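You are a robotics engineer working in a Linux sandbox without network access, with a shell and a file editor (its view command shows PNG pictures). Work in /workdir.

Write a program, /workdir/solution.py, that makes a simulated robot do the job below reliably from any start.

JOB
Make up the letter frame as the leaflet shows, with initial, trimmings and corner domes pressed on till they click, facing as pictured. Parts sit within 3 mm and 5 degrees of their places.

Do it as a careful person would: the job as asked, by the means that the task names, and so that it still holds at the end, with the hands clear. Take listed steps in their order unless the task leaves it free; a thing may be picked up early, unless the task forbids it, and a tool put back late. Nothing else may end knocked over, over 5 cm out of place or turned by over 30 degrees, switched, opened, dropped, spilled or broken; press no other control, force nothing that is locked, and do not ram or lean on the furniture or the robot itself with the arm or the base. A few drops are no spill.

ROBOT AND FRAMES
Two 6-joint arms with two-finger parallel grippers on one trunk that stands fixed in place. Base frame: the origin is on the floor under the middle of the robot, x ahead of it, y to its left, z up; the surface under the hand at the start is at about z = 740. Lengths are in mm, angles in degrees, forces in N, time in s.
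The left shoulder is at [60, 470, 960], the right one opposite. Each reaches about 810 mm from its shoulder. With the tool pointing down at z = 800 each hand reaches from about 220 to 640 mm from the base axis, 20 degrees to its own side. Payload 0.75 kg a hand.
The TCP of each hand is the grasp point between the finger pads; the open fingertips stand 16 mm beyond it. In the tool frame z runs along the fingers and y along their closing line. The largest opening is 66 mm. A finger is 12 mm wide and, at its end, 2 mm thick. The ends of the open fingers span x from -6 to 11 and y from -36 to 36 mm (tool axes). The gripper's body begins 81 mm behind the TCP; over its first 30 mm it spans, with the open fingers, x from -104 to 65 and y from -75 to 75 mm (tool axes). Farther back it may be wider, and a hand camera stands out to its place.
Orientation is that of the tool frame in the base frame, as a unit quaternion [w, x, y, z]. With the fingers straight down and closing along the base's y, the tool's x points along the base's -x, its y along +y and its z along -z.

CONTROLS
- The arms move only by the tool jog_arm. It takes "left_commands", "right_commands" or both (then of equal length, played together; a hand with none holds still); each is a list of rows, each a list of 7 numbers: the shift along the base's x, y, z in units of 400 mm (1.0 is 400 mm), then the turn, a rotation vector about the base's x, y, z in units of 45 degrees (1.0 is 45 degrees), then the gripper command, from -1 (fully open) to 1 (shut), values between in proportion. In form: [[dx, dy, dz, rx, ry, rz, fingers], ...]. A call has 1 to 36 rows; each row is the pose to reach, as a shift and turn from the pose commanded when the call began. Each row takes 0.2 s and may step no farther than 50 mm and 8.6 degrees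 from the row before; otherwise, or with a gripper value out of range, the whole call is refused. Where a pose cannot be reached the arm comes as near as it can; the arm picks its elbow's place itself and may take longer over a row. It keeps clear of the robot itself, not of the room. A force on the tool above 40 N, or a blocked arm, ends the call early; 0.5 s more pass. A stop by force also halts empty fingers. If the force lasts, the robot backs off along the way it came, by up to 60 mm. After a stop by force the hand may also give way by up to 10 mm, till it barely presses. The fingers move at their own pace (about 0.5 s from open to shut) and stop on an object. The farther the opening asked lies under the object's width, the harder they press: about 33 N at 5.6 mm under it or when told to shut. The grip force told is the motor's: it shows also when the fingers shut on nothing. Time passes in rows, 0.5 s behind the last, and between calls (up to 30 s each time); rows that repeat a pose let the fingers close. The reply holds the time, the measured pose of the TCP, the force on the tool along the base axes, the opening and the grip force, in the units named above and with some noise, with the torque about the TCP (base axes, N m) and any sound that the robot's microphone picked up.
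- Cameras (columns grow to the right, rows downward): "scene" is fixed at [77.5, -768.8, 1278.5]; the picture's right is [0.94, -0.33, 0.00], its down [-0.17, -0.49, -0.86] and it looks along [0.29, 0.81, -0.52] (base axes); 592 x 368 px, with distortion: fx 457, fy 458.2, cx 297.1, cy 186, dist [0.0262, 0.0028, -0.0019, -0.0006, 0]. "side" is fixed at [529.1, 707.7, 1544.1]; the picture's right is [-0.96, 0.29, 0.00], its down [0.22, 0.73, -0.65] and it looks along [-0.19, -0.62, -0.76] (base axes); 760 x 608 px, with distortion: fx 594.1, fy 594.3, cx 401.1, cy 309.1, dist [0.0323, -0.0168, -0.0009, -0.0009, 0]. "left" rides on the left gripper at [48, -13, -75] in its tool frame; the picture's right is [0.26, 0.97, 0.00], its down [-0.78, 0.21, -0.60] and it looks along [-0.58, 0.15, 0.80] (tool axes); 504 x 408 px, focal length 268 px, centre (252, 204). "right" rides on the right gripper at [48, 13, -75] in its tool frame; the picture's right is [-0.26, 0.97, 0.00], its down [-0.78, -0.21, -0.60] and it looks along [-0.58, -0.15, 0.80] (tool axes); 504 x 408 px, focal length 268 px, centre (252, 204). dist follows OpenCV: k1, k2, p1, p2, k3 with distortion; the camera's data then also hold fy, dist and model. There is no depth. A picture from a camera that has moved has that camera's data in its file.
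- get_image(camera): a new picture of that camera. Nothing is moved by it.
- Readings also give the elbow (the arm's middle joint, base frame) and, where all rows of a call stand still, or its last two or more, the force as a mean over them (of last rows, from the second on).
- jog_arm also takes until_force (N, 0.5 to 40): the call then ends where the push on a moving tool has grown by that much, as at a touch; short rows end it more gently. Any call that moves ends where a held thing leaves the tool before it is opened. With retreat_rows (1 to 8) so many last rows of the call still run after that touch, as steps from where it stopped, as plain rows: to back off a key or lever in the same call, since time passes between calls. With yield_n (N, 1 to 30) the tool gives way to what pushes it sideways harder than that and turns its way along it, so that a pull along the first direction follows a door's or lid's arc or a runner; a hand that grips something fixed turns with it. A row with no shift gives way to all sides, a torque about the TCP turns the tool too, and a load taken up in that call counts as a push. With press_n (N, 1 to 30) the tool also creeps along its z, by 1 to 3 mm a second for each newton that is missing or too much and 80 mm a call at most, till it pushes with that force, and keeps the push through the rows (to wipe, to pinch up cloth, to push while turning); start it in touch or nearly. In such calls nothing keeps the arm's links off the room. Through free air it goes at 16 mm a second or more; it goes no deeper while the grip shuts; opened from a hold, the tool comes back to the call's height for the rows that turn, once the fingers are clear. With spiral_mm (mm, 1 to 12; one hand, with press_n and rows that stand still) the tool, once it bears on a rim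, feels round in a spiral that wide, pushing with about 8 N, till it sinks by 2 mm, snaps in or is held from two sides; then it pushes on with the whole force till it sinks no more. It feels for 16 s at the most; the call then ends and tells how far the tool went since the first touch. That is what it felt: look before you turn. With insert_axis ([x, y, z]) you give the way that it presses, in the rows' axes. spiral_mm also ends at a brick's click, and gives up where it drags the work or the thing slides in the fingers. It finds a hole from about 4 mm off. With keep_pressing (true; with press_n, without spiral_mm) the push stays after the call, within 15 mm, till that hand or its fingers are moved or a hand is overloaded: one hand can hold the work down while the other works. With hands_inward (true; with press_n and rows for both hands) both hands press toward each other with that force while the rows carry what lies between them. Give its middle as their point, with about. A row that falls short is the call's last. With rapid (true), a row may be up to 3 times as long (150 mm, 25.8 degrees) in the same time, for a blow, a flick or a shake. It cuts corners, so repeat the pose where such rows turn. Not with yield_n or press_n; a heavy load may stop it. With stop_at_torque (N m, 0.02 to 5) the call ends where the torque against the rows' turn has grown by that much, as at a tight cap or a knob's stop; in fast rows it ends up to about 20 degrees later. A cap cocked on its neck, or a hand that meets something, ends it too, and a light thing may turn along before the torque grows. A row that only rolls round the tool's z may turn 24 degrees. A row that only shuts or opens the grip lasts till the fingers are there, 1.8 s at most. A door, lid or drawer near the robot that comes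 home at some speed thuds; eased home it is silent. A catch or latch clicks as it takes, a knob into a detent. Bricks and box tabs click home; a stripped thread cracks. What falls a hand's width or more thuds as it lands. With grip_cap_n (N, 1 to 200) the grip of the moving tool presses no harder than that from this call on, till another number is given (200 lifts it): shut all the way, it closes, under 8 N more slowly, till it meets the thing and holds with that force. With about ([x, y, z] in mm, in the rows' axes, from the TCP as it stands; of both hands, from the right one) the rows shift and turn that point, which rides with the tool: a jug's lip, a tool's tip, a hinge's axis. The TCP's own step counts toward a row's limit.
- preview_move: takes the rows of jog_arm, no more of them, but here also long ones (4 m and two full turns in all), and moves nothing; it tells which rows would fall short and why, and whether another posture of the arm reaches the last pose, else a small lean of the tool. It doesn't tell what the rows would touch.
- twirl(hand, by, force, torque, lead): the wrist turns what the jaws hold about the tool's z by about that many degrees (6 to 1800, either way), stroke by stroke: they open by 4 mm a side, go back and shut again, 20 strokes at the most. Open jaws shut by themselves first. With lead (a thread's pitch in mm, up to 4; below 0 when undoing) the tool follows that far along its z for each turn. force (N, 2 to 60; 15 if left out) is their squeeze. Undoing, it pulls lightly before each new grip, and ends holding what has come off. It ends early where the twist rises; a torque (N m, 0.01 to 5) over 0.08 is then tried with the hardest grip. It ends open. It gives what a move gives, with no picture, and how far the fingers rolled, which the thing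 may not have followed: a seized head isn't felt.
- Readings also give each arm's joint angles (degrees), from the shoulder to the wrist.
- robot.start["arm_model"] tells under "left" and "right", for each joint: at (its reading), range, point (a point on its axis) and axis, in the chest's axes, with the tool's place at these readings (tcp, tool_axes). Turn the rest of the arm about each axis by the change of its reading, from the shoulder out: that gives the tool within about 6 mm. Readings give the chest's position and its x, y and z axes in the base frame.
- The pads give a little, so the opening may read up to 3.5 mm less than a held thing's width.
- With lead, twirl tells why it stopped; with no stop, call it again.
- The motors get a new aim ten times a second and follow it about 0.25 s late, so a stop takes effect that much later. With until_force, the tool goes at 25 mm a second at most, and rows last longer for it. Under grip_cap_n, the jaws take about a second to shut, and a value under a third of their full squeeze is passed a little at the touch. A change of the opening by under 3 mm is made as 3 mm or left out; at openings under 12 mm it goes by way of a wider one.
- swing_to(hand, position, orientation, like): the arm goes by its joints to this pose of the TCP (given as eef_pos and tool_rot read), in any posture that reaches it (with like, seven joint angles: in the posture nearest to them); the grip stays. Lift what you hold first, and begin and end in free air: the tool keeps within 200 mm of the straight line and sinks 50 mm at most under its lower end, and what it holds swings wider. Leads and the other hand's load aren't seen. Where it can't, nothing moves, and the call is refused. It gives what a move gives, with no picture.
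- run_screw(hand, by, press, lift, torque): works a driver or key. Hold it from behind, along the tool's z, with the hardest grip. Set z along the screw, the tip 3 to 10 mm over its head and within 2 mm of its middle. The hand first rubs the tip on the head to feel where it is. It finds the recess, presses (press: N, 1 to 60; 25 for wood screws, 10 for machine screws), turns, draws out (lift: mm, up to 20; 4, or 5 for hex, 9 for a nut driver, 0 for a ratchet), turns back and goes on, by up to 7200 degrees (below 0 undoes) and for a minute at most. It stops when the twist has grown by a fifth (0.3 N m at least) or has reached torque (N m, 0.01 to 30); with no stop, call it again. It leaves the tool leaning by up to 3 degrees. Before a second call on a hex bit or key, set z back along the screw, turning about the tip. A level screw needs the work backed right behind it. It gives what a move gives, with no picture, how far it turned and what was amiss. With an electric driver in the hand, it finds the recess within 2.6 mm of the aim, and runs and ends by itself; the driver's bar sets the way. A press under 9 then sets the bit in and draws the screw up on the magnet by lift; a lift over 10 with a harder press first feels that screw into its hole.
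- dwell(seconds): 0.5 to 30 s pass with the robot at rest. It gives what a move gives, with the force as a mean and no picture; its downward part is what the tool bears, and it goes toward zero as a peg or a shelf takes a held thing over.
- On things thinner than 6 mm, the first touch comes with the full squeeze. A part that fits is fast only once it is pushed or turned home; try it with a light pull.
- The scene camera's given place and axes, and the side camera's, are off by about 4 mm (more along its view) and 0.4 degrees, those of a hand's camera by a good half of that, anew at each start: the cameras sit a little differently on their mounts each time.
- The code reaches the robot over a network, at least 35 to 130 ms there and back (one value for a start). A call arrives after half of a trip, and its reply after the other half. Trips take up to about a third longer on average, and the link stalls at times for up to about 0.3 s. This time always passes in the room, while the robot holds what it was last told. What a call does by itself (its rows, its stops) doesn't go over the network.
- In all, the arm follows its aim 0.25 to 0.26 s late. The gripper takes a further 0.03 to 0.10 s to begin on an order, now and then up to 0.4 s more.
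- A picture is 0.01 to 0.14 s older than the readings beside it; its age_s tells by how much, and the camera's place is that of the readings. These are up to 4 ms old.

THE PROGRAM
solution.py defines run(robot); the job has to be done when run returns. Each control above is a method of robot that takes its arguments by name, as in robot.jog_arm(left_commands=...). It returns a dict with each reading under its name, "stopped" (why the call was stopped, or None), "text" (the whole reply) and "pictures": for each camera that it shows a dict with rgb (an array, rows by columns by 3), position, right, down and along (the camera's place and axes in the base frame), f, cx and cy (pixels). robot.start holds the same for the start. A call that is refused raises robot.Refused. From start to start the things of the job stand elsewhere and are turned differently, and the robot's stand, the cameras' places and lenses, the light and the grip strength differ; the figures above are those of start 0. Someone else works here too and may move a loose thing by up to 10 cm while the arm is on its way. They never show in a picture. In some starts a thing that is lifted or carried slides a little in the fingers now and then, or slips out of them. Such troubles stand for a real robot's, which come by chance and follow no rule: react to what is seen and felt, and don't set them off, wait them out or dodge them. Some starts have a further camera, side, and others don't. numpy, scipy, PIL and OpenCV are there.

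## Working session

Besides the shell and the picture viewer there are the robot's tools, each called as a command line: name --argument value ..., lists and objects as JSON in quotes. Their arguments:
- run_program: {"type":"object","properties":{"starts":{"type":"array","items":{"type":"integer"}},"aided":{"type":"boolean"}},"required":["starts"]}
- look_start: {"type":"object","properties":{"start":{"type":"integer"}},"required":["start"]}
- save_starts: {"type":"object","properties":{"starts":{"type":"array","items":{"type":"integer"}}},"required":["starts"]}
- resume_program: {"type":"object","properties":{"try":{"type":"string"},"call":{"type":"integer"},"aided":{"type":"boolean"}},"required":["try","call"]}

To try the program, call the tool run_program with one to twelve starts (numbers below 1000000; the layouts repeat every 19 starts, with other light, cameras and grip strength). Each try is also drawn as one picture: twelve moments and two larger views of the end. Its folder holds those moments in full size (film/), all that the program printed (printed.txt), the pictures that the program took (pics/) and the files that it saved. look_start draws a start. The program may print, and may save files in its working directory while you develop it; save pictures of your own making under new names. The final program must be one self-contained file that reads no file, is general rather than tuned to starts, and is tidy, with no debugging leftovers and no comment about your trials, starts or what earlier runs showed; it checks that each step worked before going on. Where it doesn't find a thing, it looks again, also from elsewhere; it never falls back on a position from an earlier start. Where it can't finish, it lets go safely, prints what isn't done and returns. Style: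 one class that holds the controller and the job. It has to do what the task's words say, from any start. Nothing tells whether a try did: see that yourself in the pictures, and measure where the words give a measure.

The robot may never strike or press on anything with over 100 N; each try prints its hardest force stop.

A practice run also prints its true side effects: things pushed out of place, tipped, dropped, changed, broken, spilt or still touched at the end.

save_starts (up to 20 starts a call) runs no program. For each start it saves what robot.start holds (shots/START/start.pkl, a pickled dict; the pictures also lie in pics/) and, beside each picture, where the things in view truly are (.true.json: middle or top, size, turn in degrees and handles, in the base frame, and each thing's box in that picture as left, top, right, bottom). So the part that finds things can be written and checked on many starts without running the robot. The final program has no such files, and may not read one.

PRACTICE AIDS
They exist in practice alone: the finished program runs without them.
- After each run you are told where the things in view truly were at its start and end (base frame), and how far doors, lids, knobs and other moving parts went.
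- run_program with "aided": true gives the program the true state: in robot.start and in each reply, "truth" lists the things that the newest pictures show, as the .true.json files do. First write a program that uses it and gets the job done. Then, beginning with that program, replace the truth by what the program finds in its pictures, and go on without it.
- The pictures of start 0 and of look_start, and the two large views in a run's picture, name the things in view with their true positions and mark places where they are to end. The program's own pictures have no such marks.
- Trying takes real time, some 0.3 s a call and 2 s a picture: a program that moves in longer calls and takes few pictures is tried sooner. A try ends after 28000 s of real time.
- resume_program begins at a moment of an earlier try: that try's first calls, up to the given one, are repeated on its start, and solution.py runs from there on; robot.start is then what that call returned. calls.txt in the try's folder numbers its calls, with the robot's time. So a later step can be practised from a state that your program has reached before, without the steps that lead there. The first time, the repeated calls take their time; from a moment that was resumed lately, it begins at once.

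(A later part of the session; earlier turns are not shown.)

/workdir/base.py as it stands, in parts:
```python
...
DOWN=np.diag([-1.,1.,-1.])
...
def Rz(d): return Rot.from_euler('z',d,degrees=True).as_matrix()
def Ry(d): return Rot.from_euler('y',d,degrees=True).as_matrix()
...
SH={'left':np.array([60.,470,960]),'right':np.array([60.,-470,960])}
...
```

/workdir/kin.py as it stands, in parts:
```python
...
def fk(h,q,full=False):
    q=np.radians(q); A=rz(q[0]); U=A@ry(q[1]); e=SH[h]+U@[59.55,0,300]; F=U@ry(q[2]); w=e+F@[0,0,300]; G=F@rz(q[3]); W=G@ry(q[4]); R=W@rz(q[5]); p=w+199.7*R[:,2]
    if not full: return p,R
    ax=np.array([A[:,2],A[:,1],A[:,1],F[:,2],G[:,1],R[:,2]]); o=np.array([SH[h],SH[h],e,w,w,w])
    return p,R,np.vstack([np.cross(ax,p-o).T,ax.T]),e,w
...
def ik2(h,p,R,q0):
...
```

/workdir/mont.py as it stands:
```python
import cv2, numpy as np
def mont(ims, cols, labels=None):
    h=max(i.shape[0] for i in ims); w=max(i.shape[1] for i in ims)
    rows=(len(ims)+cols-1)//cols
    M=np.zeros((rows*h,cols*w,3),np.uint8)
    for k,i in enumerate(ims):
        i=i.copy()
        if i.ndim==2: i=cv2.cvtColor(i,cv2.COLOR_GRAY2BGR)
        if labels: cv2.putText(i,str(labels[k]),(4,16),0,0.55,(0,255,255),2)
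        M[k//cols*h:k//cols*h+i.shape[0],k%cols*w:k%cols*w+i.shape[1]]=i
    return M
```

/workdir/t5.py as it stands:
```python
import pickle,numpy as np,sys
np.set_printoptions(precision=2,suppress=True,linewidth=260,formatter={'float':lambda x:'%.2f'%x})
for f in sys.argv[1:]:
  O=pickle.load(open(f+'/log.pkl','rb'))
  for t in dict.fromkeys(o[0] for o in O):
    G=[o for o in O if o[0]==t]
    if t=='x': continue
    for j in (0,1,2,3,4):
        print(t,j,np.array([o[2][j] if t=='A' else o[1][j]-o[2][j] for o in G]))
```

```bash
cd /workdir; python3 t5.py runs/008_start0 runs/008_start1
```

```text
A 0 [-0.42 -0.34 -0.24 -0.22 -0.20 -0.16 -0.07 -0.08 -0.08 -0.08 -0.04 -0.04 -0.03 -0.02 0.03 0.05 0.06 0.13 0.15 0.16 0.14 0.15 0.18 0.19 0.19 0.20 0.18 0.26 0.26 0.27]
A 1 [0.85 0.87 0.89 0.93 0.95 0.92 0.92 0.94 0.95 0.95 0.97 0.98 1.03 1.04 1.03 1.04 1.05 1.07 1.04 1.04 1.08 1.09 1.12 1.13 1.14 1.15 1.19 1.17 1.21 1.24]
A 2 [-0.59 -0.38 -0.12 0.17 0.20 0.30 0.44 0.48 0.50 0.58 0.60 0.56 0.46 0.46 0.51 0.54 0.62 0.82 0.86 0.86 0.90 0.90 0.87 0.87 0.88 0.89 0.89 0.92 0.90 0.85]
A 3 [0.32 0.31 0.33 0.27 0.32 0.32 0.25 0.57 0.64 0.64 0.62 0.63 0.63 0.63 0.61 0.59 0.66 0.62 0.98 0.95 0.97 0.99 1.30 1.32 1.32 1.32 1.62 1.14 1.40 1.40]
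A 4 [0.36 0.33 0.33 0.14 0.14 0.12 0.18 0.15 0.17 0.12 0.86 0.85 0.94 0.93 0.88 0.90 0.82 0.84 1.03 1.04 1.03 1.07 1.24 1.27 1.27 1.26 1.30 1.77 1.84 1.88]
B 0 [0.30 0.25 0.16 0.30 0.32 0.01 0.17 0.39 0.22 0.32 0.09 0.24]
B 1 [-0.53 -0.61 -0.67 -0.35 -0.24 -0.51 -0.29 -0.57 -0.60 -0.59 -0.33 -0.47]
B 2 [0.17 0.44 0.54 0.11 -0.07 -0.13 -0.29 0.17 -0.04 0.49 0.01 0.20]
B 3 [0.15 0.30 0.31 -0.10 -0.03 0.12 0.22 -0.39 0.03 -0.05 0.35 0.20]
B 4 [-0.27 -0.32 -0.45 -0.16 -0.24 -0.37 0.10 -0.23 -0.48 -0.55 -0.12 -0.19]
C 0 [0.15 0.23 0.21 0.22 0.28 0.31 0.18 0.22 0.12 0.27 0.24 0.22]
C 1 [-0.37 -0.32 -0.28 -0.20 -0.53 -0.30 -0.39 -0.24 -0.19 -0.41 -0.39 -0.27]
C 2 [-0.12 -0.26 -0.25 -0.41 0.28 -0.57 -0.20 -0.15 -0.56 -0.14 0.06 -0.36]
C 3 [0.35 0.05 0.33 0.11 -0.04 -0.13 0.24 0.32 0.05 0.26 -0.07 0.01]
C 4 [-0.31 -0.34 0.01 0.10 -0.30 -0.18 -0.11 -0.14 0.01 -0.28 -0.36 -0.04]
D 0 [0.08 0.05 0.01 0.02 0.08 0.17 0.02 0.13 0.08 0.20 0.01 0.11]
D 1 [-1.45 -1.48 -1.46 -1.61 -1.56 -1.65 -1.57 -1.54 -1.51 -1.48 -1.42 -1.47]
D 2 [0.11 -0.51 -0.66 -0.23 -0.49 -0.19 -0.66 -0.50 -0.29 -0.44 -0.74 -1.05]
D 3 [-0.15 0.17 0.04 -0.21 -0.35 0.00 0.21 -0.07 0.25 -0.28 0.37 -0.11]
D 4 [-0.70 -0.44 -0.10 -0.38 -0.14 -0.54 -0.15 -0.11 -0.42 -0.22 -0.24 0.08]
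E 0 [0.11 0.12 0.13 0.13 0.14 0.15]
E 1 [-1.45 -1.45 -1.43 -1.41 -1.41 -1.39]
E 2 [-0.96 -0.86 -0.81 -0.79 -0.73 -0.71]
E 3 [-0.11 -0.11 -0.09 -0.09 -0.08 -0.13]
E 4 [0.03 -0.03 -0.04 -0.05 -0.06 -0.04]
A 0 [-0.17 -0.17 -0.12 -0.08 -0.07 -0.04 -0.03 -0.02 -0.01 -0.01 0.00 0.01 0.02 0.03 0.03 0.05 0.05 0.07 0.08 0.17 0.17 0.16 0.18 0.18 0.18 0.19 0.18 0.19 0.31 0.33]
A 1 [0.46 0.45 0.47 0.55 0.57 0.60 0.63 0.65 0.69 0.70 0.70 0.72 0.72 0.75 0.91 0.92 0.93 0.92 0.94 0.97 0.99 1.01 1.04 1.02 1.03 1.07 1.07 1.09 1.13 1.15]
A 2 [-0.26 -0.05 0.30 0.30 0.29 0.30 0.36 0.35 0.33 0.42 0.46 0.47 0.50 0.47 0.51 0.51 0.54 0.69 0.70 0.61 0.61 0.63 0.61 0.71 0.74 0.73 0.72 0.71 0.68 0.68]
A 3 [0.03 0.04 -0.02 -0.01 -0.04 0.03 0.25 0.26 0.26 0.29 0.30 0.30 0.30 0.27 0.70 0.71 0.69 0.68 0.71 0.73 0.78 1.01 1.01 1.41 1.41 1.44 1.30 1.30 1.19 1.17]
A 4 [0.02 0.10 0.04 -0.00 0.11 0.11 0.48 0.50 0.53 0.48 0.62 0.61 0.60 0.65 1.23 1.22 1.05 0.86 1.46 1.46 1.47 1.47 1.51 1.47 1.46 1.48 1.98 1.99 1.92 1.98]
B 0 [0.17 0.24 0.25 0.15 0.13 0.17 0.19 0.24 0.35 0.26 0.20 0.35]
B 1 [-0.53 -0.52 -0.44 -0.42 -0.32 -0.58 -0.36 -0.19 -0.54 -0.14 -0.52 -0.30]
B 2 [0.34 0.53 0.17 0.35 0.14 0.46 0.21 -0.16 0.21 -0.15 0.32 -0.01]
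B 3 [0.26 0.21 0.02 0.26 0.41 0.20 0.09 0.12 -0.04 0.06 -0.03 -0.01]
B 4 [-0.12 -0.48 -0.10 -0.18 -0.10 -0.26 -0.34 0.24 -0.11 0.15 -0.30 0.05]
C 0 [0.18 0.24 0.20 0.22 0.19 0.14 0.20 0.16 0.22 0.20 0.22 0.32]
C 1 [-0.35 -0.33 -0.42 -0.42 -0.35 -0.30 -0.41 -0.34 -0.28 -0.26 -0.24 -0.44]
C 2 [-0.02 -0.15 -0.04 0.05 -0.07 -0.18 -0.05 -0.17 -0.24 -0.14 -0.32 0.17]
C 3 [0.07 0.20 0.24 0.18 0.18 0.45 0.14 0.31 0.08 0.39 0.16 -0.23]
C 4 [-0.15 -0.27 -0.22 -0.22 -0.26 -0.07 -0.22 0.02 0.12 -0.18 -0.08 -0.15]
D 0 [0.15 0.12 0.09 0.06 0.14 0.08 0.07 0.11 0.06 0.08 0.10 0.08]
D 1 [-1.53 -1.68 -1.59 -1.54 -1.62 -1.59 -1.57 -1.48 -1.50 -1.55 -1.55 -1.55]
D 2 [-0.10 -0.38 -0.31 -0.47 -0.35 -0.36 -0.25 -0.99 -0.63 -0.34 -0.46 -0.61]
D 3 [-0.24 -0.12 0.26 0.02 0.10 0.07 -0.22 0.21 0.25 0.08 -0.13 0.27]
D 4 [-0.52 -0.17 -0.48 -0.31 -0.33 -0.17 -0.40 -0.14 -0.13 -0.41 -0.10 -0.33]
E 0 [0.08 0.08 0.07 0.07 0.04 0.04]
E 1 [-1.55 -1.51 -1.51 -1.49 -1.45 -1.46]
E 2 [-0.57 -0.55 -0.49 -0.51 -0.52 -0.46]
E 3 [0.27 0.27 0.27 0.26 0.26 0.26]
E 4 [-0.34 -0.36 -0.40 -0.33 -0.35 -0.40]
```

```bash
cd /workdir; cat > t6.py <<'E'
from kin import *
import sys
np.set_printoptions(precision=2,suppress=True,linewidth=260,formatter={'float':lambda x:'%.1f'%x})
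h='right';R=Rz(50)@Ry(-30)@DOWN; p=SH[h]+Rz(50)@[640,0,-120]; q0=ik2(h,p,R,0)
for f in sys.argv[1:]:
  O=pickle.load(open(f+'/log.pkl','rb'))
  for t in 'ABCD':
    G=[o for o in O if o[0]==t]
    E=np.array([Rz(-50)@(fk(h,q0+o[2])[0]-fk(h,q0+o[1])[0]) for o in G])
    for j in range(3): print(t,'rtz'[j],E[:,j],'sd %.2f'%E[:,j].std())
E
python3 t6.py runs/008_start0 runs/008_start1
```

```text
A r [-0.0 -0.7 -1.7 -2.3 -2.2 -2.2 -2.8 -2.6 -2.5 -2.4 -4.5 -3.9 -3.5 -3.1 -2.9 -2.7 -2.7 -3.4 -3.8 -3.5 -3.4 -3.2 -3.4 -3.1 -2.8 -2.6 -2.4 -3.7 -3.6 -3.2] sd 0.89
A t [-4.0 -3.4 -2.5 -2.7 -2.6 -2.4 -1.9 -1.5 -1.7 -1.9 -1.9 -2.1 -2.3 -2.5 -2.2 -2.3 -2.3 -1.9 -1.2 -1.3 -1.8 -1.9 -1.2 -1.4 -1.6 -1.8 -1.6 -2.0 -1.7 -1.9] sd 0.60
A z [-6.2 -7.3 -8.8 -10.3 -10.3 -10.1 -10.8 -10.6 -10.5 -10.5 -11.6 -11.0 -10.6 -10.3 -9.9 -9.8 -9.9 -11.0 -10.7 -10.4 -10.6 -10.3 -10.3 -9.9 -9.7 -9.5 -9.5 -9.8 -9.7 -9.4] sd 1.04
B r [-1.1 -0.1 -0.2 -0.7 -1.6 -2.9 -1.8 -1.1 -3.0 -0.5 -1.0 -0.6] sd 0.91
B t [-3.7 -3.5 -2.5 -3.1 -3.5 -0.4 -2.3 -3.5 -2.5 -3.4 -1.8 -3.1] sd 0.92
B z [-5.3 -4.4 -4.7 -3.4 -3.5 -7.1 -5.0 -5.7 -7.8 -4.3 -3.8 -4.2] sd 1.31
C r [-2.4 -3.0 -1.8 -2.2 -0.6 -4.0 -2.2 -1.7 -3.2 -2.5 -1.7 -2.5] sd 0.82
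C t [-2.5 -2.6 -3.1 -2.7 -3.1 -3.2 -2.5 -3.1 -1.5 -3.6 -2.5 -2.5] sd 0.51
C z [-5.5 -5.8 -4.8 -4.8 -4.5 -7.3 -5.8 -3.9 -5.8 -6.0 -4.6 -5.4] sd 0.87
D r [-4.8 -7.3 -7.0 -6.0 -6.5 -6.4 -7.5 -6.5 -6.2 -6.3 -7.8 -8.6] sd 0.93
D t [-0.6 -0.9 -0.2 0.2 -0.1 -1.9 -0.7 -1.3 -1.4 -1.6 -0.9 -1.0] sd 0.61
D z [-16.6 -20.5 -20.7 -20.0 -20.7 -20.4 -21.9 -20.6 -19.3 -19.7 -20.9 -22.9] sd 1.46
A r [0.2 -0.7 -2.0 -1.7 -1.7 -1.5 -2.6 -2.4 -2.1 -2.1 -2.4 -2.1 -1.9 -1.7 -3.6 -3.3 -2.6 -2.5 -4.1 -3.4 -3.1 -2.9 -2.7 -2.7 -2.4 -2.2 -3.4 -3.1 -2.5 -2.4] sd 0.85
A t [-1.8 -2.1 -1.9 -1.8 -2.0 -1.8 -1.4 -1.6 -1.8 -2.0 -2.1 -2.3 -2.4 -2.7 -2.0 -2.1 -2.3 -2.4 -2.5 -1.7 -1.9 -1.8 -1.9 -1.3 -1.5 -1.7 -2.3 -2.5 -1.6 -1.8] sd 0.34
A z [-3.5 -4.4 -6.4 -6.7 -6.7 -6.6 -7.5 -7.2 -7.1 -7.3 -7.4 -7.1 -6.9 -6.8 -9.1 -8.9 -8.4 -8.6 -9.3 -8.7 -8.5 -8.3 -8.2 -8.0 -7.9 -7.9 -8.2 -7.9 -7.6 -7.5] sd 1.22
B r [0.2 0.0 -0.4 0.3 -0.3 0.3 -0.7 -0.5 -0.5 -0.6 -0.5 -0.5] sd 0.34
B t [-2.5 -3.1 -2.8 -2.2 -2.3 -2.3 -2.3 -2.9 -3.9 -3.0 -2.2 -3.9] sd 0.58
B z [-3.9 -3.1 -4.0 -2.7 -2.8 -3.8 -3.2 -2.7 -4.8 -2.4 -4.2 -3.3] sd 0.70
C r [-1.3 -2.3 -1.8 -1.3 -1.9 -1.7 -1.8 -1.5 -1.4 -1.8 -2.4 -0.6] sd 0.45
C t [-2.2 -3.1 -2.7 -2.8 -2.5 -2.5 -2.5 -2.5 -2.6 -3.1 -2.8 -3.1] sd 0.28
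C z [-4.3 -5.1 -5.3 -4.7 -4.7 -4.6 -5.3 -4.8 -4.5 -4.2 -4.9 -4.0] sd 0.40
D r [-5.5 -6.3 -6.7 -6.9 -6.5 -6.0 -6.1 -8.9 -7.1 -6.6 -6.2 -7.8] sd 0.86
D t [-1.1 -1.0 -1.5 -0.7 -1.8 -1.0 -0.3 -1.6 -1.2 -1.1 -0.9 -1.5] sd 0.40
D z [-18.5 -21.5 -20.5 -20.7 -20.8 -20.2 -19.7 -23.1 -20.9 -20.1 -20.3 -21.7] sd 1.07
```

```bash
cd /workdir; python3 -c "
from base import *
from mont import *
ims=[]
for h in ('left','right'):
  for s in range(0,6):
    im=pickle.load(open(f'shots/{s}/start.pkl','rb'))['pictures'][h]['rgb'][...,::-1]
    ims.append(cv2.resize(im,None,fx=.65,fy=.65,interpolation=cv2.INTER_AREA))
cv2.imwrite('v/a.png',mont(ims,6))
L={l['name']:l for l in pickle.load(open('runs/005_start0/log.pkl','rb'))}
g=lambda n:cv2.resize((255*(L[n]['pic']['rgb'][...,::-1]/255.)**.55).astype(np.uint8),None,fx=2,fy=2,interpolation=cv2.INTER_CUBIC)
cv2.imwrite('v/b.png',mont([g('right4'),g('right3')],2))
"
```

```text
(no output)
```

View /workdir/v/a.png

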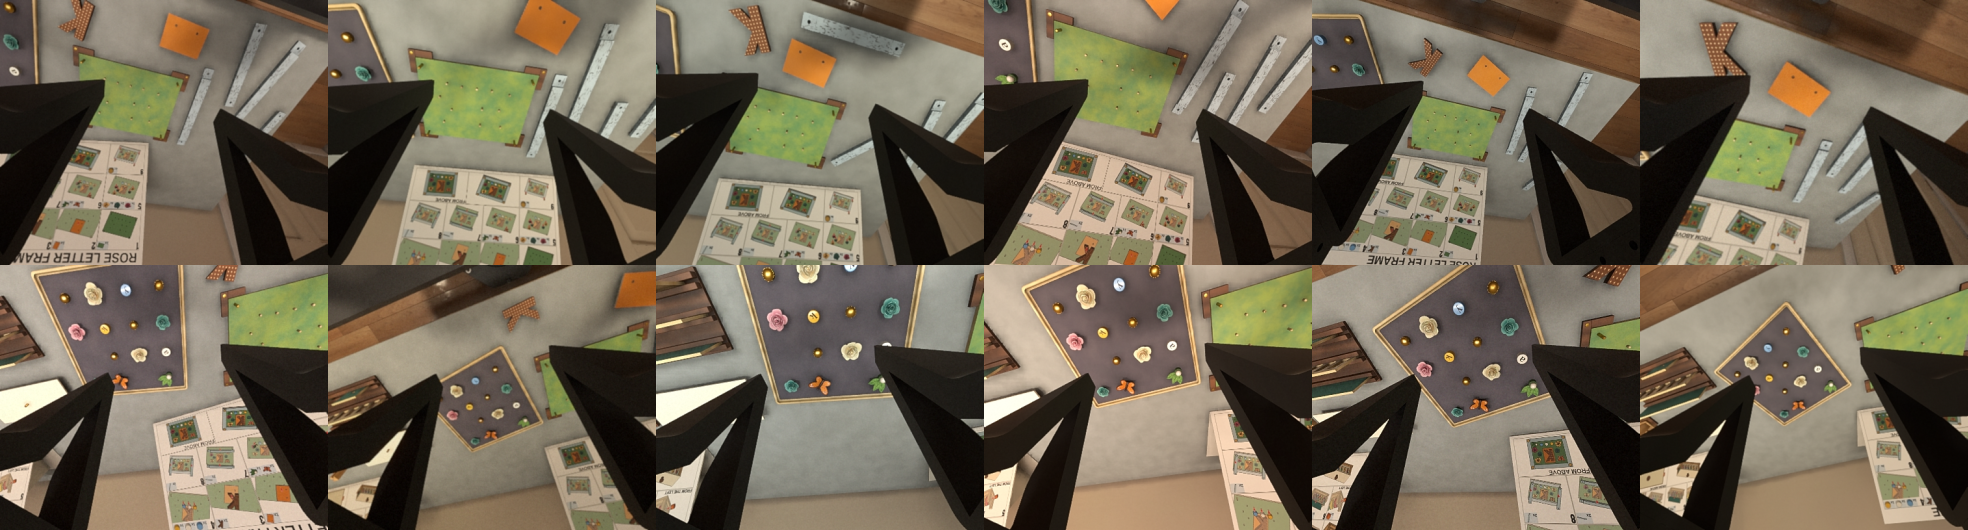

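View /workdir/v/b.png

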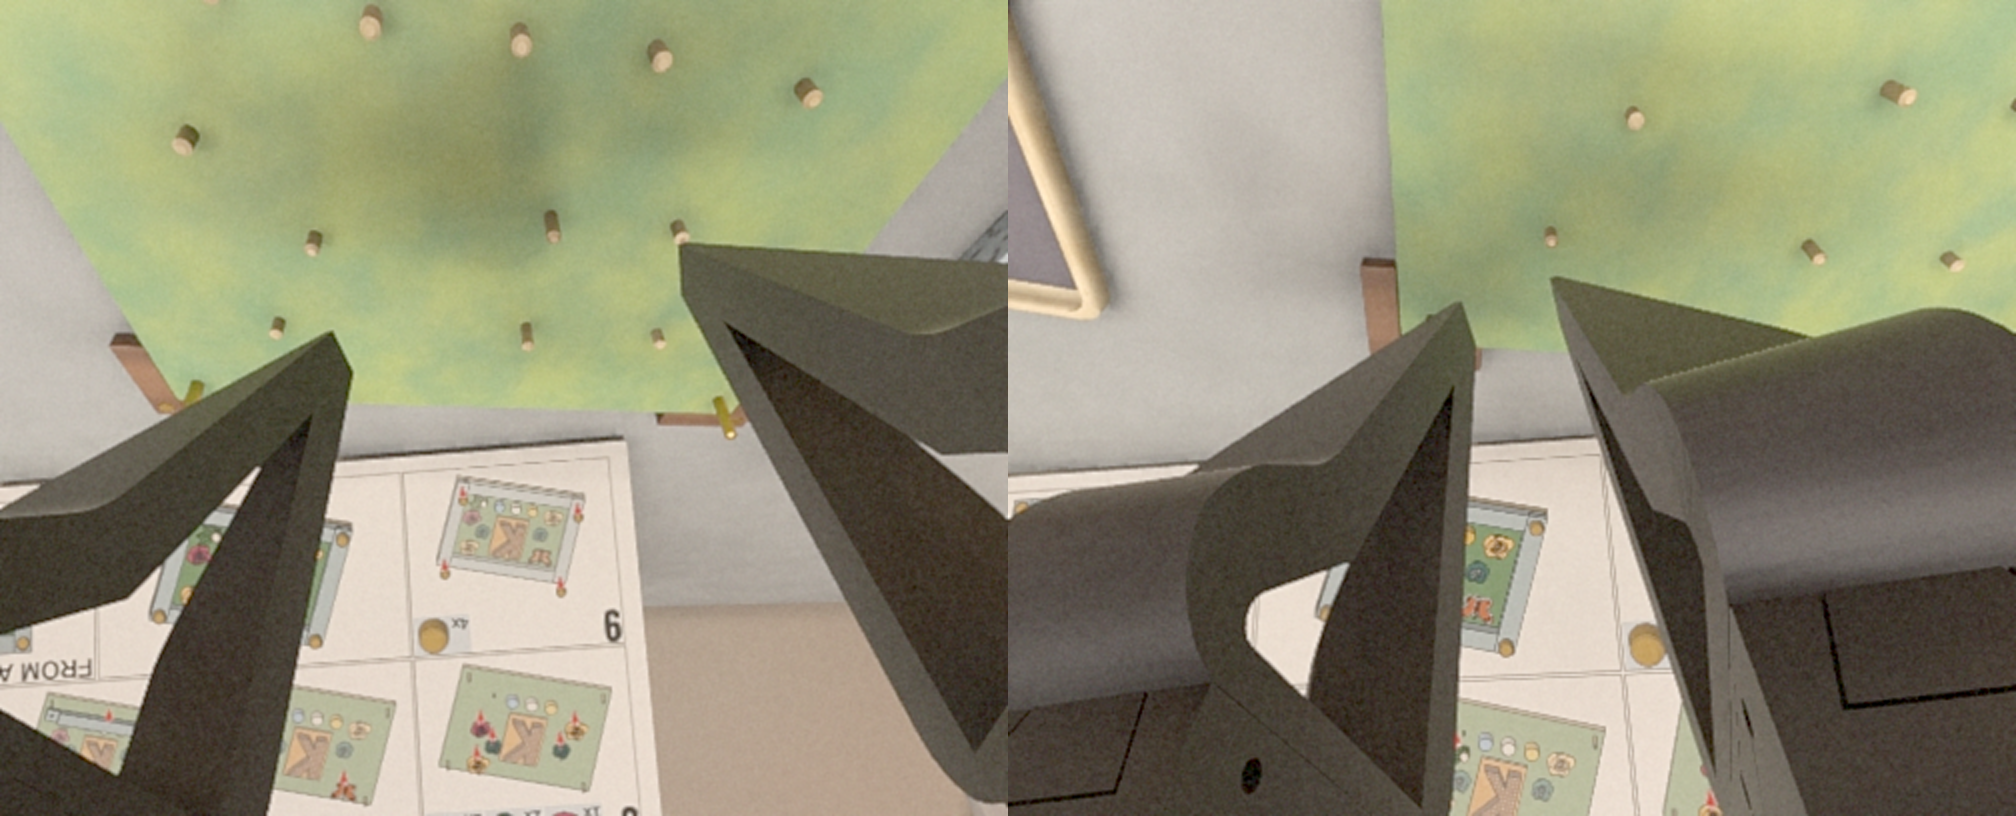

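```bash
cd /workdir; ls; cat base.py kin.py geo.py mont.py
```

```text
ba.pkl
ba.py
base.py
boards.pkl
dry.py
e1.py
e2.py
e3.py
e4.py
e5.py
e6.py
geo.py
kin.py
mont.py
pics
runs
shots
solution.py
start0
t1.py
t2.py
t3.py
t4.py
t5.py
t6.py
v
import numpy as np, cv2, pickle, time
from scipy.spatial.transform import Rotation as Rot
DOWN=np.diag([-1.,1.,-1.])
def q2R(q): return Rot.from_quat([q[1],q[2],q[3],q[0]]).as_matrix()
def Rz(d): return Rot.from_euler('z',d,degrees=True).as_matrix()
def Ry(d): return Rot.from_euler('y',d,degrees=True).as_matrix()
def Rx(d): return Rot.from_euler('x',d,degrees=True).as_matrix()
class B:
    def __init__(s,robot):
        s.r=robot; s.last=robot.start; s.cmd={}; s.g={}; s.log=[]
        for h in('left','right'):
            s.cmd[h]=s.pose(h); s.g[h]=-1.
    def pose(s,h): return np.array(s.last[h+'_eef_pos'],float),q2R(s.last[h+'_tool_rot'])
    def go(s,h,p,R=None,g=None,step=30,astep=7,hold=1,**kw):
        p0,R0=s.cmd[h]; p=np.array(p,float); R=R0 if R is None else R
        if g is not None: s.g[h]=g
        rv=Rot.from_matrix(R@R0.T).as_rotvec(degrees=True)
        n=int(max(1,np.ceil(np.linalg.norm(p-p0)/step),np.ceil(np.linalg.norm(rv)/astep)))
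        rows=[list((p-p0)*min(1,(k+1)/n)/400)+list(rv*min(1,(k+1)/n)/45)+[s.g[h]] for k in range(n+hold)]
        s.last=s.r.jog_arm(**{h+'_commands':[[float(x) for x in r] for r in rows]},**kw)
        s.cmd[h]=(p,R)
        if s.last['stopped']: print('STOP',s.last['stopped'])
        return s.last
    def pic(s,h,name):
        r=s.r.get_image(camera=h)
        s.log.append(dict(name=name,h=h,pic=r['pictures'][h],last={k:v for k,v in s.last.items() if k not in('pictures',)},cmd=s.cmd.get(h),reply={k:v for k,v in r.items() if k!='pictures'}))
        return r['pictures'][h]
    def save(s): pickle.dump(s.log,open('log.pkl','wb'))
SH={'left':np.array([60.,470,960]),'right':np.array([60.,-470,960])}
def ik(h,p,R):
    w=np.array(p,float)-200*R[:,2]-SH[h]
    psi=np.arctan2(w[1],w[0]); r=np.hypot(w[0],w[1]); D=np.hypot(r,w[2]); a,b=305.9,300.
    if D>a+b-.5: return None
    th=np.arctan2(r,w[2]); up=th-np.arccos((a*a+D*D-b*b)/(2*a*D)); fo=th+np.arccos((b*b+D*D-a*a)/(2*b*D))
    q1=np.degrees(up)-11.31; q3=np.degrees(fo)-q1
    F=Rz(np.degrees(psi))@Ry(np.degrees(fo)); M=F.T@R
    a4,a5,a6=Rot.from_matrix(M).as_euler('ZYZ',degrees=True)
    return np.array([np.degrees(psi),q1,q3,a4,a5,a6])
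CAMP={'left':np.array([48,-13,-75.]),'right':np.array([48,13,-75.])}
CAMR={'left':np.array([[.2588,.9659,0],[-.7768,.2081,-.5944],[-.5741,.1538,.8042]]).T,'right':np.array([[-.2588,.9659,0],[-.7768,-.2081,-.5944],[-.5741,-.1538,.8042]]).T}
import numpy as np
from scipy.spatial.transform import Rotation as Rot
from base import *
def rz(a): c,s=np.cos(a),np.sin(a); return np.array([[c,-s,0],[s,c,0],[0,0,1]])
def ry(a): c,s=np.cos(a),np.sin(a); return np.array([[c,0,s],[0,1,0],[-s,0,c]])
def fk(h,q,full=False):
    q=np.radians(q); A=rz(q[0]); U=A@ry(q[1]); e=SH[h]+U@[59.55,0,300]; F=U@ry(q[2]); w=e+F@[0,0,300]; G=F@rz(q[3]); W=G@ry(q[4]); R=W@rz(q[5]); p=w+199.7*R[:,2]
    if not full: return p,R
    ax=np.array([A[:,2],A[:,1],A[:,1],F[:,2],G[:,1],R[:,2]]); o=np.array([SH[h],SH[h],e,w,w,w])
    return p,R,np.vstack([np.cross(ax,p-o).T,ax.T]),e,w
def qread(h,d):
    q=np.array(d[h+'_joint angles'])[[0,1,3,4,5,6]]*([-1,1,1,-1,1,-1] if h=='left' else 1)
    p0=np.array(d[h+'_eef_pos']);R0=q2R(d[h+'_tool_rot']); q0=q.copy()
    for i in range(2):
        p,R,J,_,_=fk(h,q,True)
        A=np.vstack([J[:3]*np.pi/180/.07,J[3:]/.05,np.eye(6)/.06]); b=np.r_[(p0-p)/.07,Rot.from_matrix(R0@R.T).as_rotvec(degrees=True)/.05,(q0-q)/.06]
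        q=q+np.linalg.lstsq(A,b,rcond=None)[0]
    return q
def ik2(h,p,R,q0):
    w=np.array(p,float)-199.7*R[:,2]-SH[h]
    psi=np.arctan2(w[1],w[0]); r=np.hypot(w[0],w[1]); a,b=np.hypot(300,59.55),300.; D=min(np.hypot(r,w[2]),a+b-1e-3)
    th=np.arctan2(r,w[2]); up=th-np.arccos((a*a+D*D-b*b)/(2*a*D)); fo=th+np.arccos((b*b+D*D-a*a)/(2*b*D))
    q1=np.degrees(up-np.arctan2(59.55,300)); q3=np.degrees(fo)-q1
    M=(rz(psi)@ry(fo)).T@R
    a4,a5,a6=Rot.from_matrix(M).as_euler('ZYZ',degrees=True)
    return np.array([np.degrees(psi),q1,q3,a4,a5,a6])
import numpy as np, cv2, pickle, json
from scipy.spatial.transform import Rotation as Rot
def camR(p): return np.array([p['right'],p['down'],p['along']],float).T
def K(p): return np.array([[p['f'],0,p['cx']],[0,p.get('fy',p['f']),p['cy']],[0,0,1.]])
def rays(p,uv):
    uv=np.array(uv,float).reshape(-1,1,2)
    n=cv2.undistortPoints(uv,K(p),np.array(p.get('dist',np.zeros(5)),float)).reshape(-1,2)
    return np.c_[n,np.ones(len(n))]@camR(p).T
def onz(p,uv,z):
    d=rays(p,uv); c=np.array(p['position'],float)
    return c+d*((z-c[2])/d[:,2])[:,None]
def proj(p,X):
    X=(np.array(X,float).reshape(-1,3)-p['position'])@camR(p)
    return cv2.projectPoints(X,np.zeros(3),np.zeros(3),K(p),np.array(p.get('dist',np.zeros(5)),float))[0].reshape(-1,2)
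def tri(ps,uvs):
    A=np.zeros((3,3));b=np.zeros(3)
    for p,uv in zip(ps,uvs):
        d=rays(p,uv)[0]; d/=np.linalg.norm(d); M=np.eye(3)-np.outer(d,d); A+=M; b+=M@p['position']
    return np.linalg.solve(A,b)
import cv2, numpy as np
def mont(ims, cols, labels=None):
    h=max(i.shape[0] for i in ims); w=max(i.shape[1] for i in ims)
    rows=(len(ims)+cols-1)//cols
    M=np.zeros((rows*h,cols*w,3),np.uint8)
    for k,i in enumerate(ims):
        i=i.copy()
        if i.ndim==2: i=cv2.cvtColor(i,cv2.COLOR_GRAY2BGR)
        if labels: cv2.putText(i,str(labels[k]),(4,16),0,0.55,(0,255,255),2)
        M[k//cols*h:k//cols*h+i.shape[0],k%cols*w:k%cols*w+i.shape[1]]=i
    return M
```

```bash
cd /workdir; cat ba.py t3.py t1.py e6.py; ls runs runs/*/ | head -80
```

```text
from base import *
from geo import *
from scipy.optimize import least_squares
np.set_printoptions(precision=2,suppress=True,linewidth=200)
PEG=np.array([(-63,40),(-53,-4),(-68,-43),(-30,-46),(0,-46),(30,-46),(59,-49),(74,-18),(50,7),(67,43),(-15,40),(-15,-4)],float)
H=np.array([6]*10+[10,10.])
def blobs(rgb):
    a=cv2.GaussianBlur(rgb.astype(np.float32),(0,0),0.6)+4; c=np.log(a[...,0]/a[...,1])
    bg=cv2.medianBlur(np.clip(128+200*c,0,255).astype(np.uint8),31).astype(np.float32); bg=(bg-128)/200
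    gb=cv2.medianBlur(np.clip(128+100*np.log(a[...,1]/a[...,2]),0,255).astype(np.uint8),31)
    m=((c-bg>0.17)&(bg<0.0)&(gb>150)).astype(np.uint8)
    n,l,st,ce=cv2.connectedComponentsWithStats(m); out=[]
    for k in range(1,n):
        x,y,w,h,A=st[k]
        if not 10<A<400 or x<3 or y<3 or x+w>501 or y+h>405 or A<0.4*w*h: continue
        s=np.s_[y-3:y+h+3,x-3:x+w+3]; mm=(l[s]==k).astype(np.uint8); d=cv2.dilate(mm,np.ones((3,3))); ring=(cv2.dilate(mm,np.ones((7,7)))-cv2.dilate(mm,np.ones((5,5))))>0
        if c[s][ring].max()>0.1 or a[s][ring][:,1].min()<40: continue
        b0=np.median(c[s][ring]); f=np.percentile(c[s][mm>0],70)
        al=np.clip(((c[s]-b0)/(f-b0)-.2)/.6,0,1)*d; yy,xx=np.mgrid[s]
        out.append(((al*xx).sum()/al.sum(),(al*yy).sum()/al.sum(),al.sum()))
    return np.array(out).reshape(-1,3)
def cam_proj(Rc,c,X,f=267.5):
    Y=(X-c)@Rc; return Y[:,:2]/Y[:,2:]*f+[251.5,203.5]
def match(p,B,W):
    if len(B)<4: return None
    g=onz(p,B[:,:2],750)[:,:2]; g=g[:,0]+1j*g[:,1]; w=W[:,0]+1j*W[:,1]; best=(0,)
    for i in range(len(g)):
      for j in range(i):
        for a in range(12):
          if abs(g[i]-w[a])>45: continue
          for b in range(12):
            if a==b or abs(g[j]-w[b])>45: continue
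            s=(w[a]-w[b])/(g[i]-g[j])
            if abs(s-1)>0.35: continue
            D=abs((w[a]+s*(g-g[i]))[:,None]-w[None]); sc=np.maximum(0,1-D.min(1)/9).sum()
            if sc>best[0]: best=(sc,D.argmin(1),D.min(1)<9)
    if best[0]<3: return None
    return best[1][best[2]],B[best[2]]
def world(P,H,c=(440,76),z=746): return np.c_[c[0]+P[:,1],c[1]-P[:,0],z+H/2]
def pnp(p,idx,B,W):
    R0=camR(p);c0=np.array(p['position'],float)
    f=lambda x:(cam_proj(Rot.from_rotvec(x[:3]).as_matrix()@R0,c0+x[3:],W[idx])-B[:,:2]).ravel()
    r=least_squares(f,np.zeros(6),x_scale=[.01]*3+[1]*3,loss='soft_l1',f_scale=.5); return r.x,np.sqrt(np.mean(r.fun**2))
if __name__=='__main__':
    L=pickle.load(open('runs/005_start0/log.pkl','rb')); W=world(PEG,H); D=[]
    for l in L:
        m=match(l['pic'],blobs(l['pic']['rgb']),W)
        if m is None or len(m[0])<4: continue
        x,e=pnp(l['pic'],*m,W); l['m']=m;l['x']=x;l['e']=e
        if e<2.5: D.append(l)
    print(len(D),len(L),np.percentile([l['e'] for l in D],[10,50,90]))
    for it in range(12):
        G=[l for l in D if 's' not in l['name'] and len(l['m'][0])>=5]
        Ws=W.copy()
        for k in range(12):
            ob=[(Rot.from_rotvec(l['x'][:3]).as_matrix()@camR(l['pic']),l['pic']['position']+l['x'][3:],l['m'][1][list(l['m'][0]).index(k),:2]) for l in G if k in l['m'][0]]
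            Ws[k]=least_squares(lambda X:np.concatenate([cam_proj(R,c,X[None])[0]-u for R,c,u in ob]),W[k],loss='soft_l1',f_scale=.5).x
        W=Ws
        for l in G: l['x'],l['e']=pnp(l['pic'],*l['m'],W)
    print(np.percentile([l['e'] for l in G],[10,50,90])); print(np.c_[76-W[:,1],W[:,0]-440,W[:,2]])
    for l in D: l['x'],l['e']=pnp(l['pic'],*l['m'],W); l['pic']={k:v for k,v in l['pic'].items() if k!='rgb'}
    pickle.dump((D,W),open('ba.pkl','wb'))
    for l in D[::4]:
        h=l['h'];p=l['pic'];R=Rot.from_rotvec(l['x'][:3]).as_matrix(); t=np.array(l['last'][h+'_eef_pos'])
        print(l['name'],len(l['m'][0]),round(l['e'],2),np.degrees(l['x'][:3]),l['x'][3:],'tcp',R@(t-p['position'])+p['position']+l['x'][3:]-t)
from kin import *
from ba import *
D,W=pickle.load(open('ba.pkl','rb'))
for h in('right','left'):
    E=[]
    for l in D:
        if l['h']!=h: continue
        d=l['last']; q=np.array(d[h+'_joint angles'])[[0,1,3,4,5,6]]*([-1,1,1,-1,1,-1] if h=='left' else 1)
        p,R=fk(h,q); E.append(np.r_[d[h+'_eef_pos']-p,Rot.from_matrix(R.T@q2R(d[h+'_tool_rot'])).as_rotvec(degrees=True),R.T@(d[h+'_eef_pos']-p)])
    print(np.mean(E,0),np.std(E,0))
for h in('right','left'):
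    G=[l for l in D if l['h']==h and len(l['m'][0])>=5 and l['e']<0.25]
    for l in G:
        l['q']=qread(h,l['last']); p,R,J,e,w=fk(h,l['q'],True)
        F=np.r_[l['last'][h+'_ft_force'],np.array(l['last'][h+'_moment'])*1000]; l['tau']=J.T@F/1000
        l['g']=J[2]/1000
    def res(x,out=False):
        r=[]; o=[]
        for l in G:
            q=l['q']+x[:6]+x[18:24]*l['g']+x[24:30]*np.tanh(l['tau']/np.array([.5,1,1,.1,.1,.05]))
            p,R=fk(h,q); Rc=R@Rot.from_rotvec(x[6:9],degrees=True).as_matrix()@CAMR[h]; c=p+R@(CAMP[h]+x[9:12])
            Wb=Rot.from_rotvec(x[12:15],degrees=True).apply(W-[440,76,746])+[440,76,746]+x[15:18]
            e=cam_proj(Rc,c,Wb[l['m'][0]])-l['m'][1][:,:2]; r.append(e.ravel()); o.append(e.mean(0))
        if out: return np.array(o)
        return np.r_[np.concatenate(r)/.3,x/sig]
    for name,sg,sb in(('off',1e-4,1e-4),('flex',3,1e-4),('flex+back',3,.5)):
        sig=np.r_[[3]*6,[.4]*3,[2]*3,[.3,.3,2],[10,10,10],[sg]*6,[sb]*6]
        r=least_squares(res,np.zeros(30),x_scale=sig,loss='soft_l1'); o=res(r.x,True)
        print(h,name,'rms px',np.sqrt(np.mean(o**2,0)),np.median(abs(o),0)); print(r.x.reshape(5,6))
    print([(l['name'],tuple(np.round(e,1).tolist())) for l,e in zip(G,o) if abs(e).max()>.7])
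from geo import *
from mont import *
def topview(p,z,x0=150,x1=800,y0=-550,y1=600,res=2.):
    xs=np.arange(x1,x0,-res); ys=np.arange(y1,y0,-res)
    X,Y=np.meshgrid(xs,ys,indexing='ij')
    uv=proj(p,np.c_[X.ravel(),Y.ravel(),np.full(X.size,z)]).reshape(*X.shape,2).astype(np.float32)
    return cv2.remap(p['rgb'],uv[...,0],uv[...,1],cv2.INTER_LINEAR)
if __name__=='__main__':
  out={}
  for s in range(19):
    P=pickle.load(open(f'shots/{s}/start.pkl','rb'))['pictures']; M=0
    for c in('scene','side'):
        t=topview(P[c],748); h=cv2.cvtColor(t,cv2.COLOR_RGB2HSV)
        m=((h[...,0]>27)&(h[...,0]<55)&(h[...,1]>90)&(h[...,2]>50)).astype(np.uint8)
        m=cv2.morphologyEx(m,cv2.MORPH_OPEN,np.ones((5,5)))
        n,l,st,ce=cv2.connectedComponentsWithStats(m); k=1+np.argmax(st[1:,4]) if n>1 else 0
        r=cv2.minAreaRect(np.argwhere(l==k).astype(np.float32))
        if st[k,4]>np.sum(M) and k: M=st[k,4]; best=r
    (a,b),(w,hh),ang=best
    if w>hh: ang-=90; w,hh=hh,w
    out[s]=(800-2*a,600-2*b,(ang+45)%90-45)
    x,y=out[s][:2]
    print(s,np.round(out[s]),2*round(w),2*round(hh),'dL',round(np.hypot(x-60,y-470)),'dR',round(np.hypot(x-60,y+470)))
  pickle.dump(out,open('boards.pkl','wb'))
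def run(robot):
    b=B(robot); h='right'; out=[]
    b.go('left',[300,330,1000],DOWN)
    R=Rz(50)@Ry(-30)@DOWN; p=SH[h]+Rz(50)@[640,0,-120]
    b.last=robot.swing_to(hand=h,position=p.tolist(),orientation=np.roll(Rot.from_matrix(R).as_quat(),1).tolist())
    b.cmd[h]=(p,R); q0=ik2(h,p,R,0)
    def seq(tag,qs):
        p0,R0=b.cmd[h]; rows=[]
        Q=[]; a=ik2(h,p0,R0,0)
        for q in qs:
            (pa,Ra),(pb,Rb)=fk(h,a),fk(h,q); n=int(max(np.linalg.norm(pa-pb)/47,Rot.from_matrix(Ra@Rb.T).magnitude()/.143))+1
            Q+=[a+(q-a)*(i+1)/n for i in range(n)]; a=q
        for q in Q:
            p,R=fk(h,q); rows.append([*((p-p0)/400).tolist(),*(Rot.from_matrix(R@R0.T).as_rotvec(degrees=True)/45).tolist(),-1])
        b.last=robot.jog_arm(right_commands=rows); b.cmd[h]=(p,R)
        out.append((tag,q-q0,qread(h,b.last)-q0,b.last[h+'_ft_force'],b.last['time_s']))
    one=np.ones(6)
    seq('x',[q0-2*one]*3); seq('x',[q0-one,q0,q0,q0])
    for k in range(30): seq('A',[q0+k*np.array([.015,.015,.03,.05,.05,.05])]*2)
    for k in range(12):
        t=q0+(k//2)*.04*one
        seq('B',[t-np.array([1,4,2,2,2,2])]*3+[t-np.array([1,4,2,2,2,2])*f for f in(.6,.3,0)]+[t]*3)
    for k in range(12):
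        t=q0+(k//2)*.04*one
        seq('C',[t-np.array([1,4,2,2,2,2])]*3+[t-np.array([1,4,2,2,2,2])*f for f in(.6,.3,.15,.08,.04,.02,0)]+[t]*3)
    for k in range(12):
        t=q0+(k//2)*.04*one
        seq('D',[t+np.array([.6,2.2,-1,1,-1,1])*(-1)**i*(1-i/12) for i in range(13)]+[t]*2)
    for k in range(6):
        b.last=robot.dwell(seconds=1); out.append(('E',t-q0,qread(h,b.last)-q0,b.last[h+'_ft_force'],b.last['time_s']))
    pickle.dump(out,open('log.pkl','wb'))
runs:
002_start0
003_start0
004_start0
005_start0
006_start0
007_start0
007_start1
008_start0
008_start1

runs/002_start0/:
calls.txt
film
film.png
log.pkl
pics
printed.txt
solution.py

runs/003_start0/:
calls.txt
film
film.png
log.pkl
pics
printed.txt
solution.py

runs/004_start0/:
calls.txt
film
film.png
log.pkl
pics
printed.txt
solution.py

runs/005_start0/:
calls.txt
film
film.png
log.pkl
pics
printed.txt
solution.py

runs/006_start0/:
calls.txt
film
film.png
log.pkl
pics
printed.txt
solution.py

runs/007_start0/:
calls.txt
film
film.png
pics
printed.txt
solution.py

runs/007_start1/:
calls.txt
film
film.png
pics
printed.txt
solution.py

runs/008_start0/:
calls.txt
film
film.png
log.pkl
pics
printed.txt
solution.py
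```

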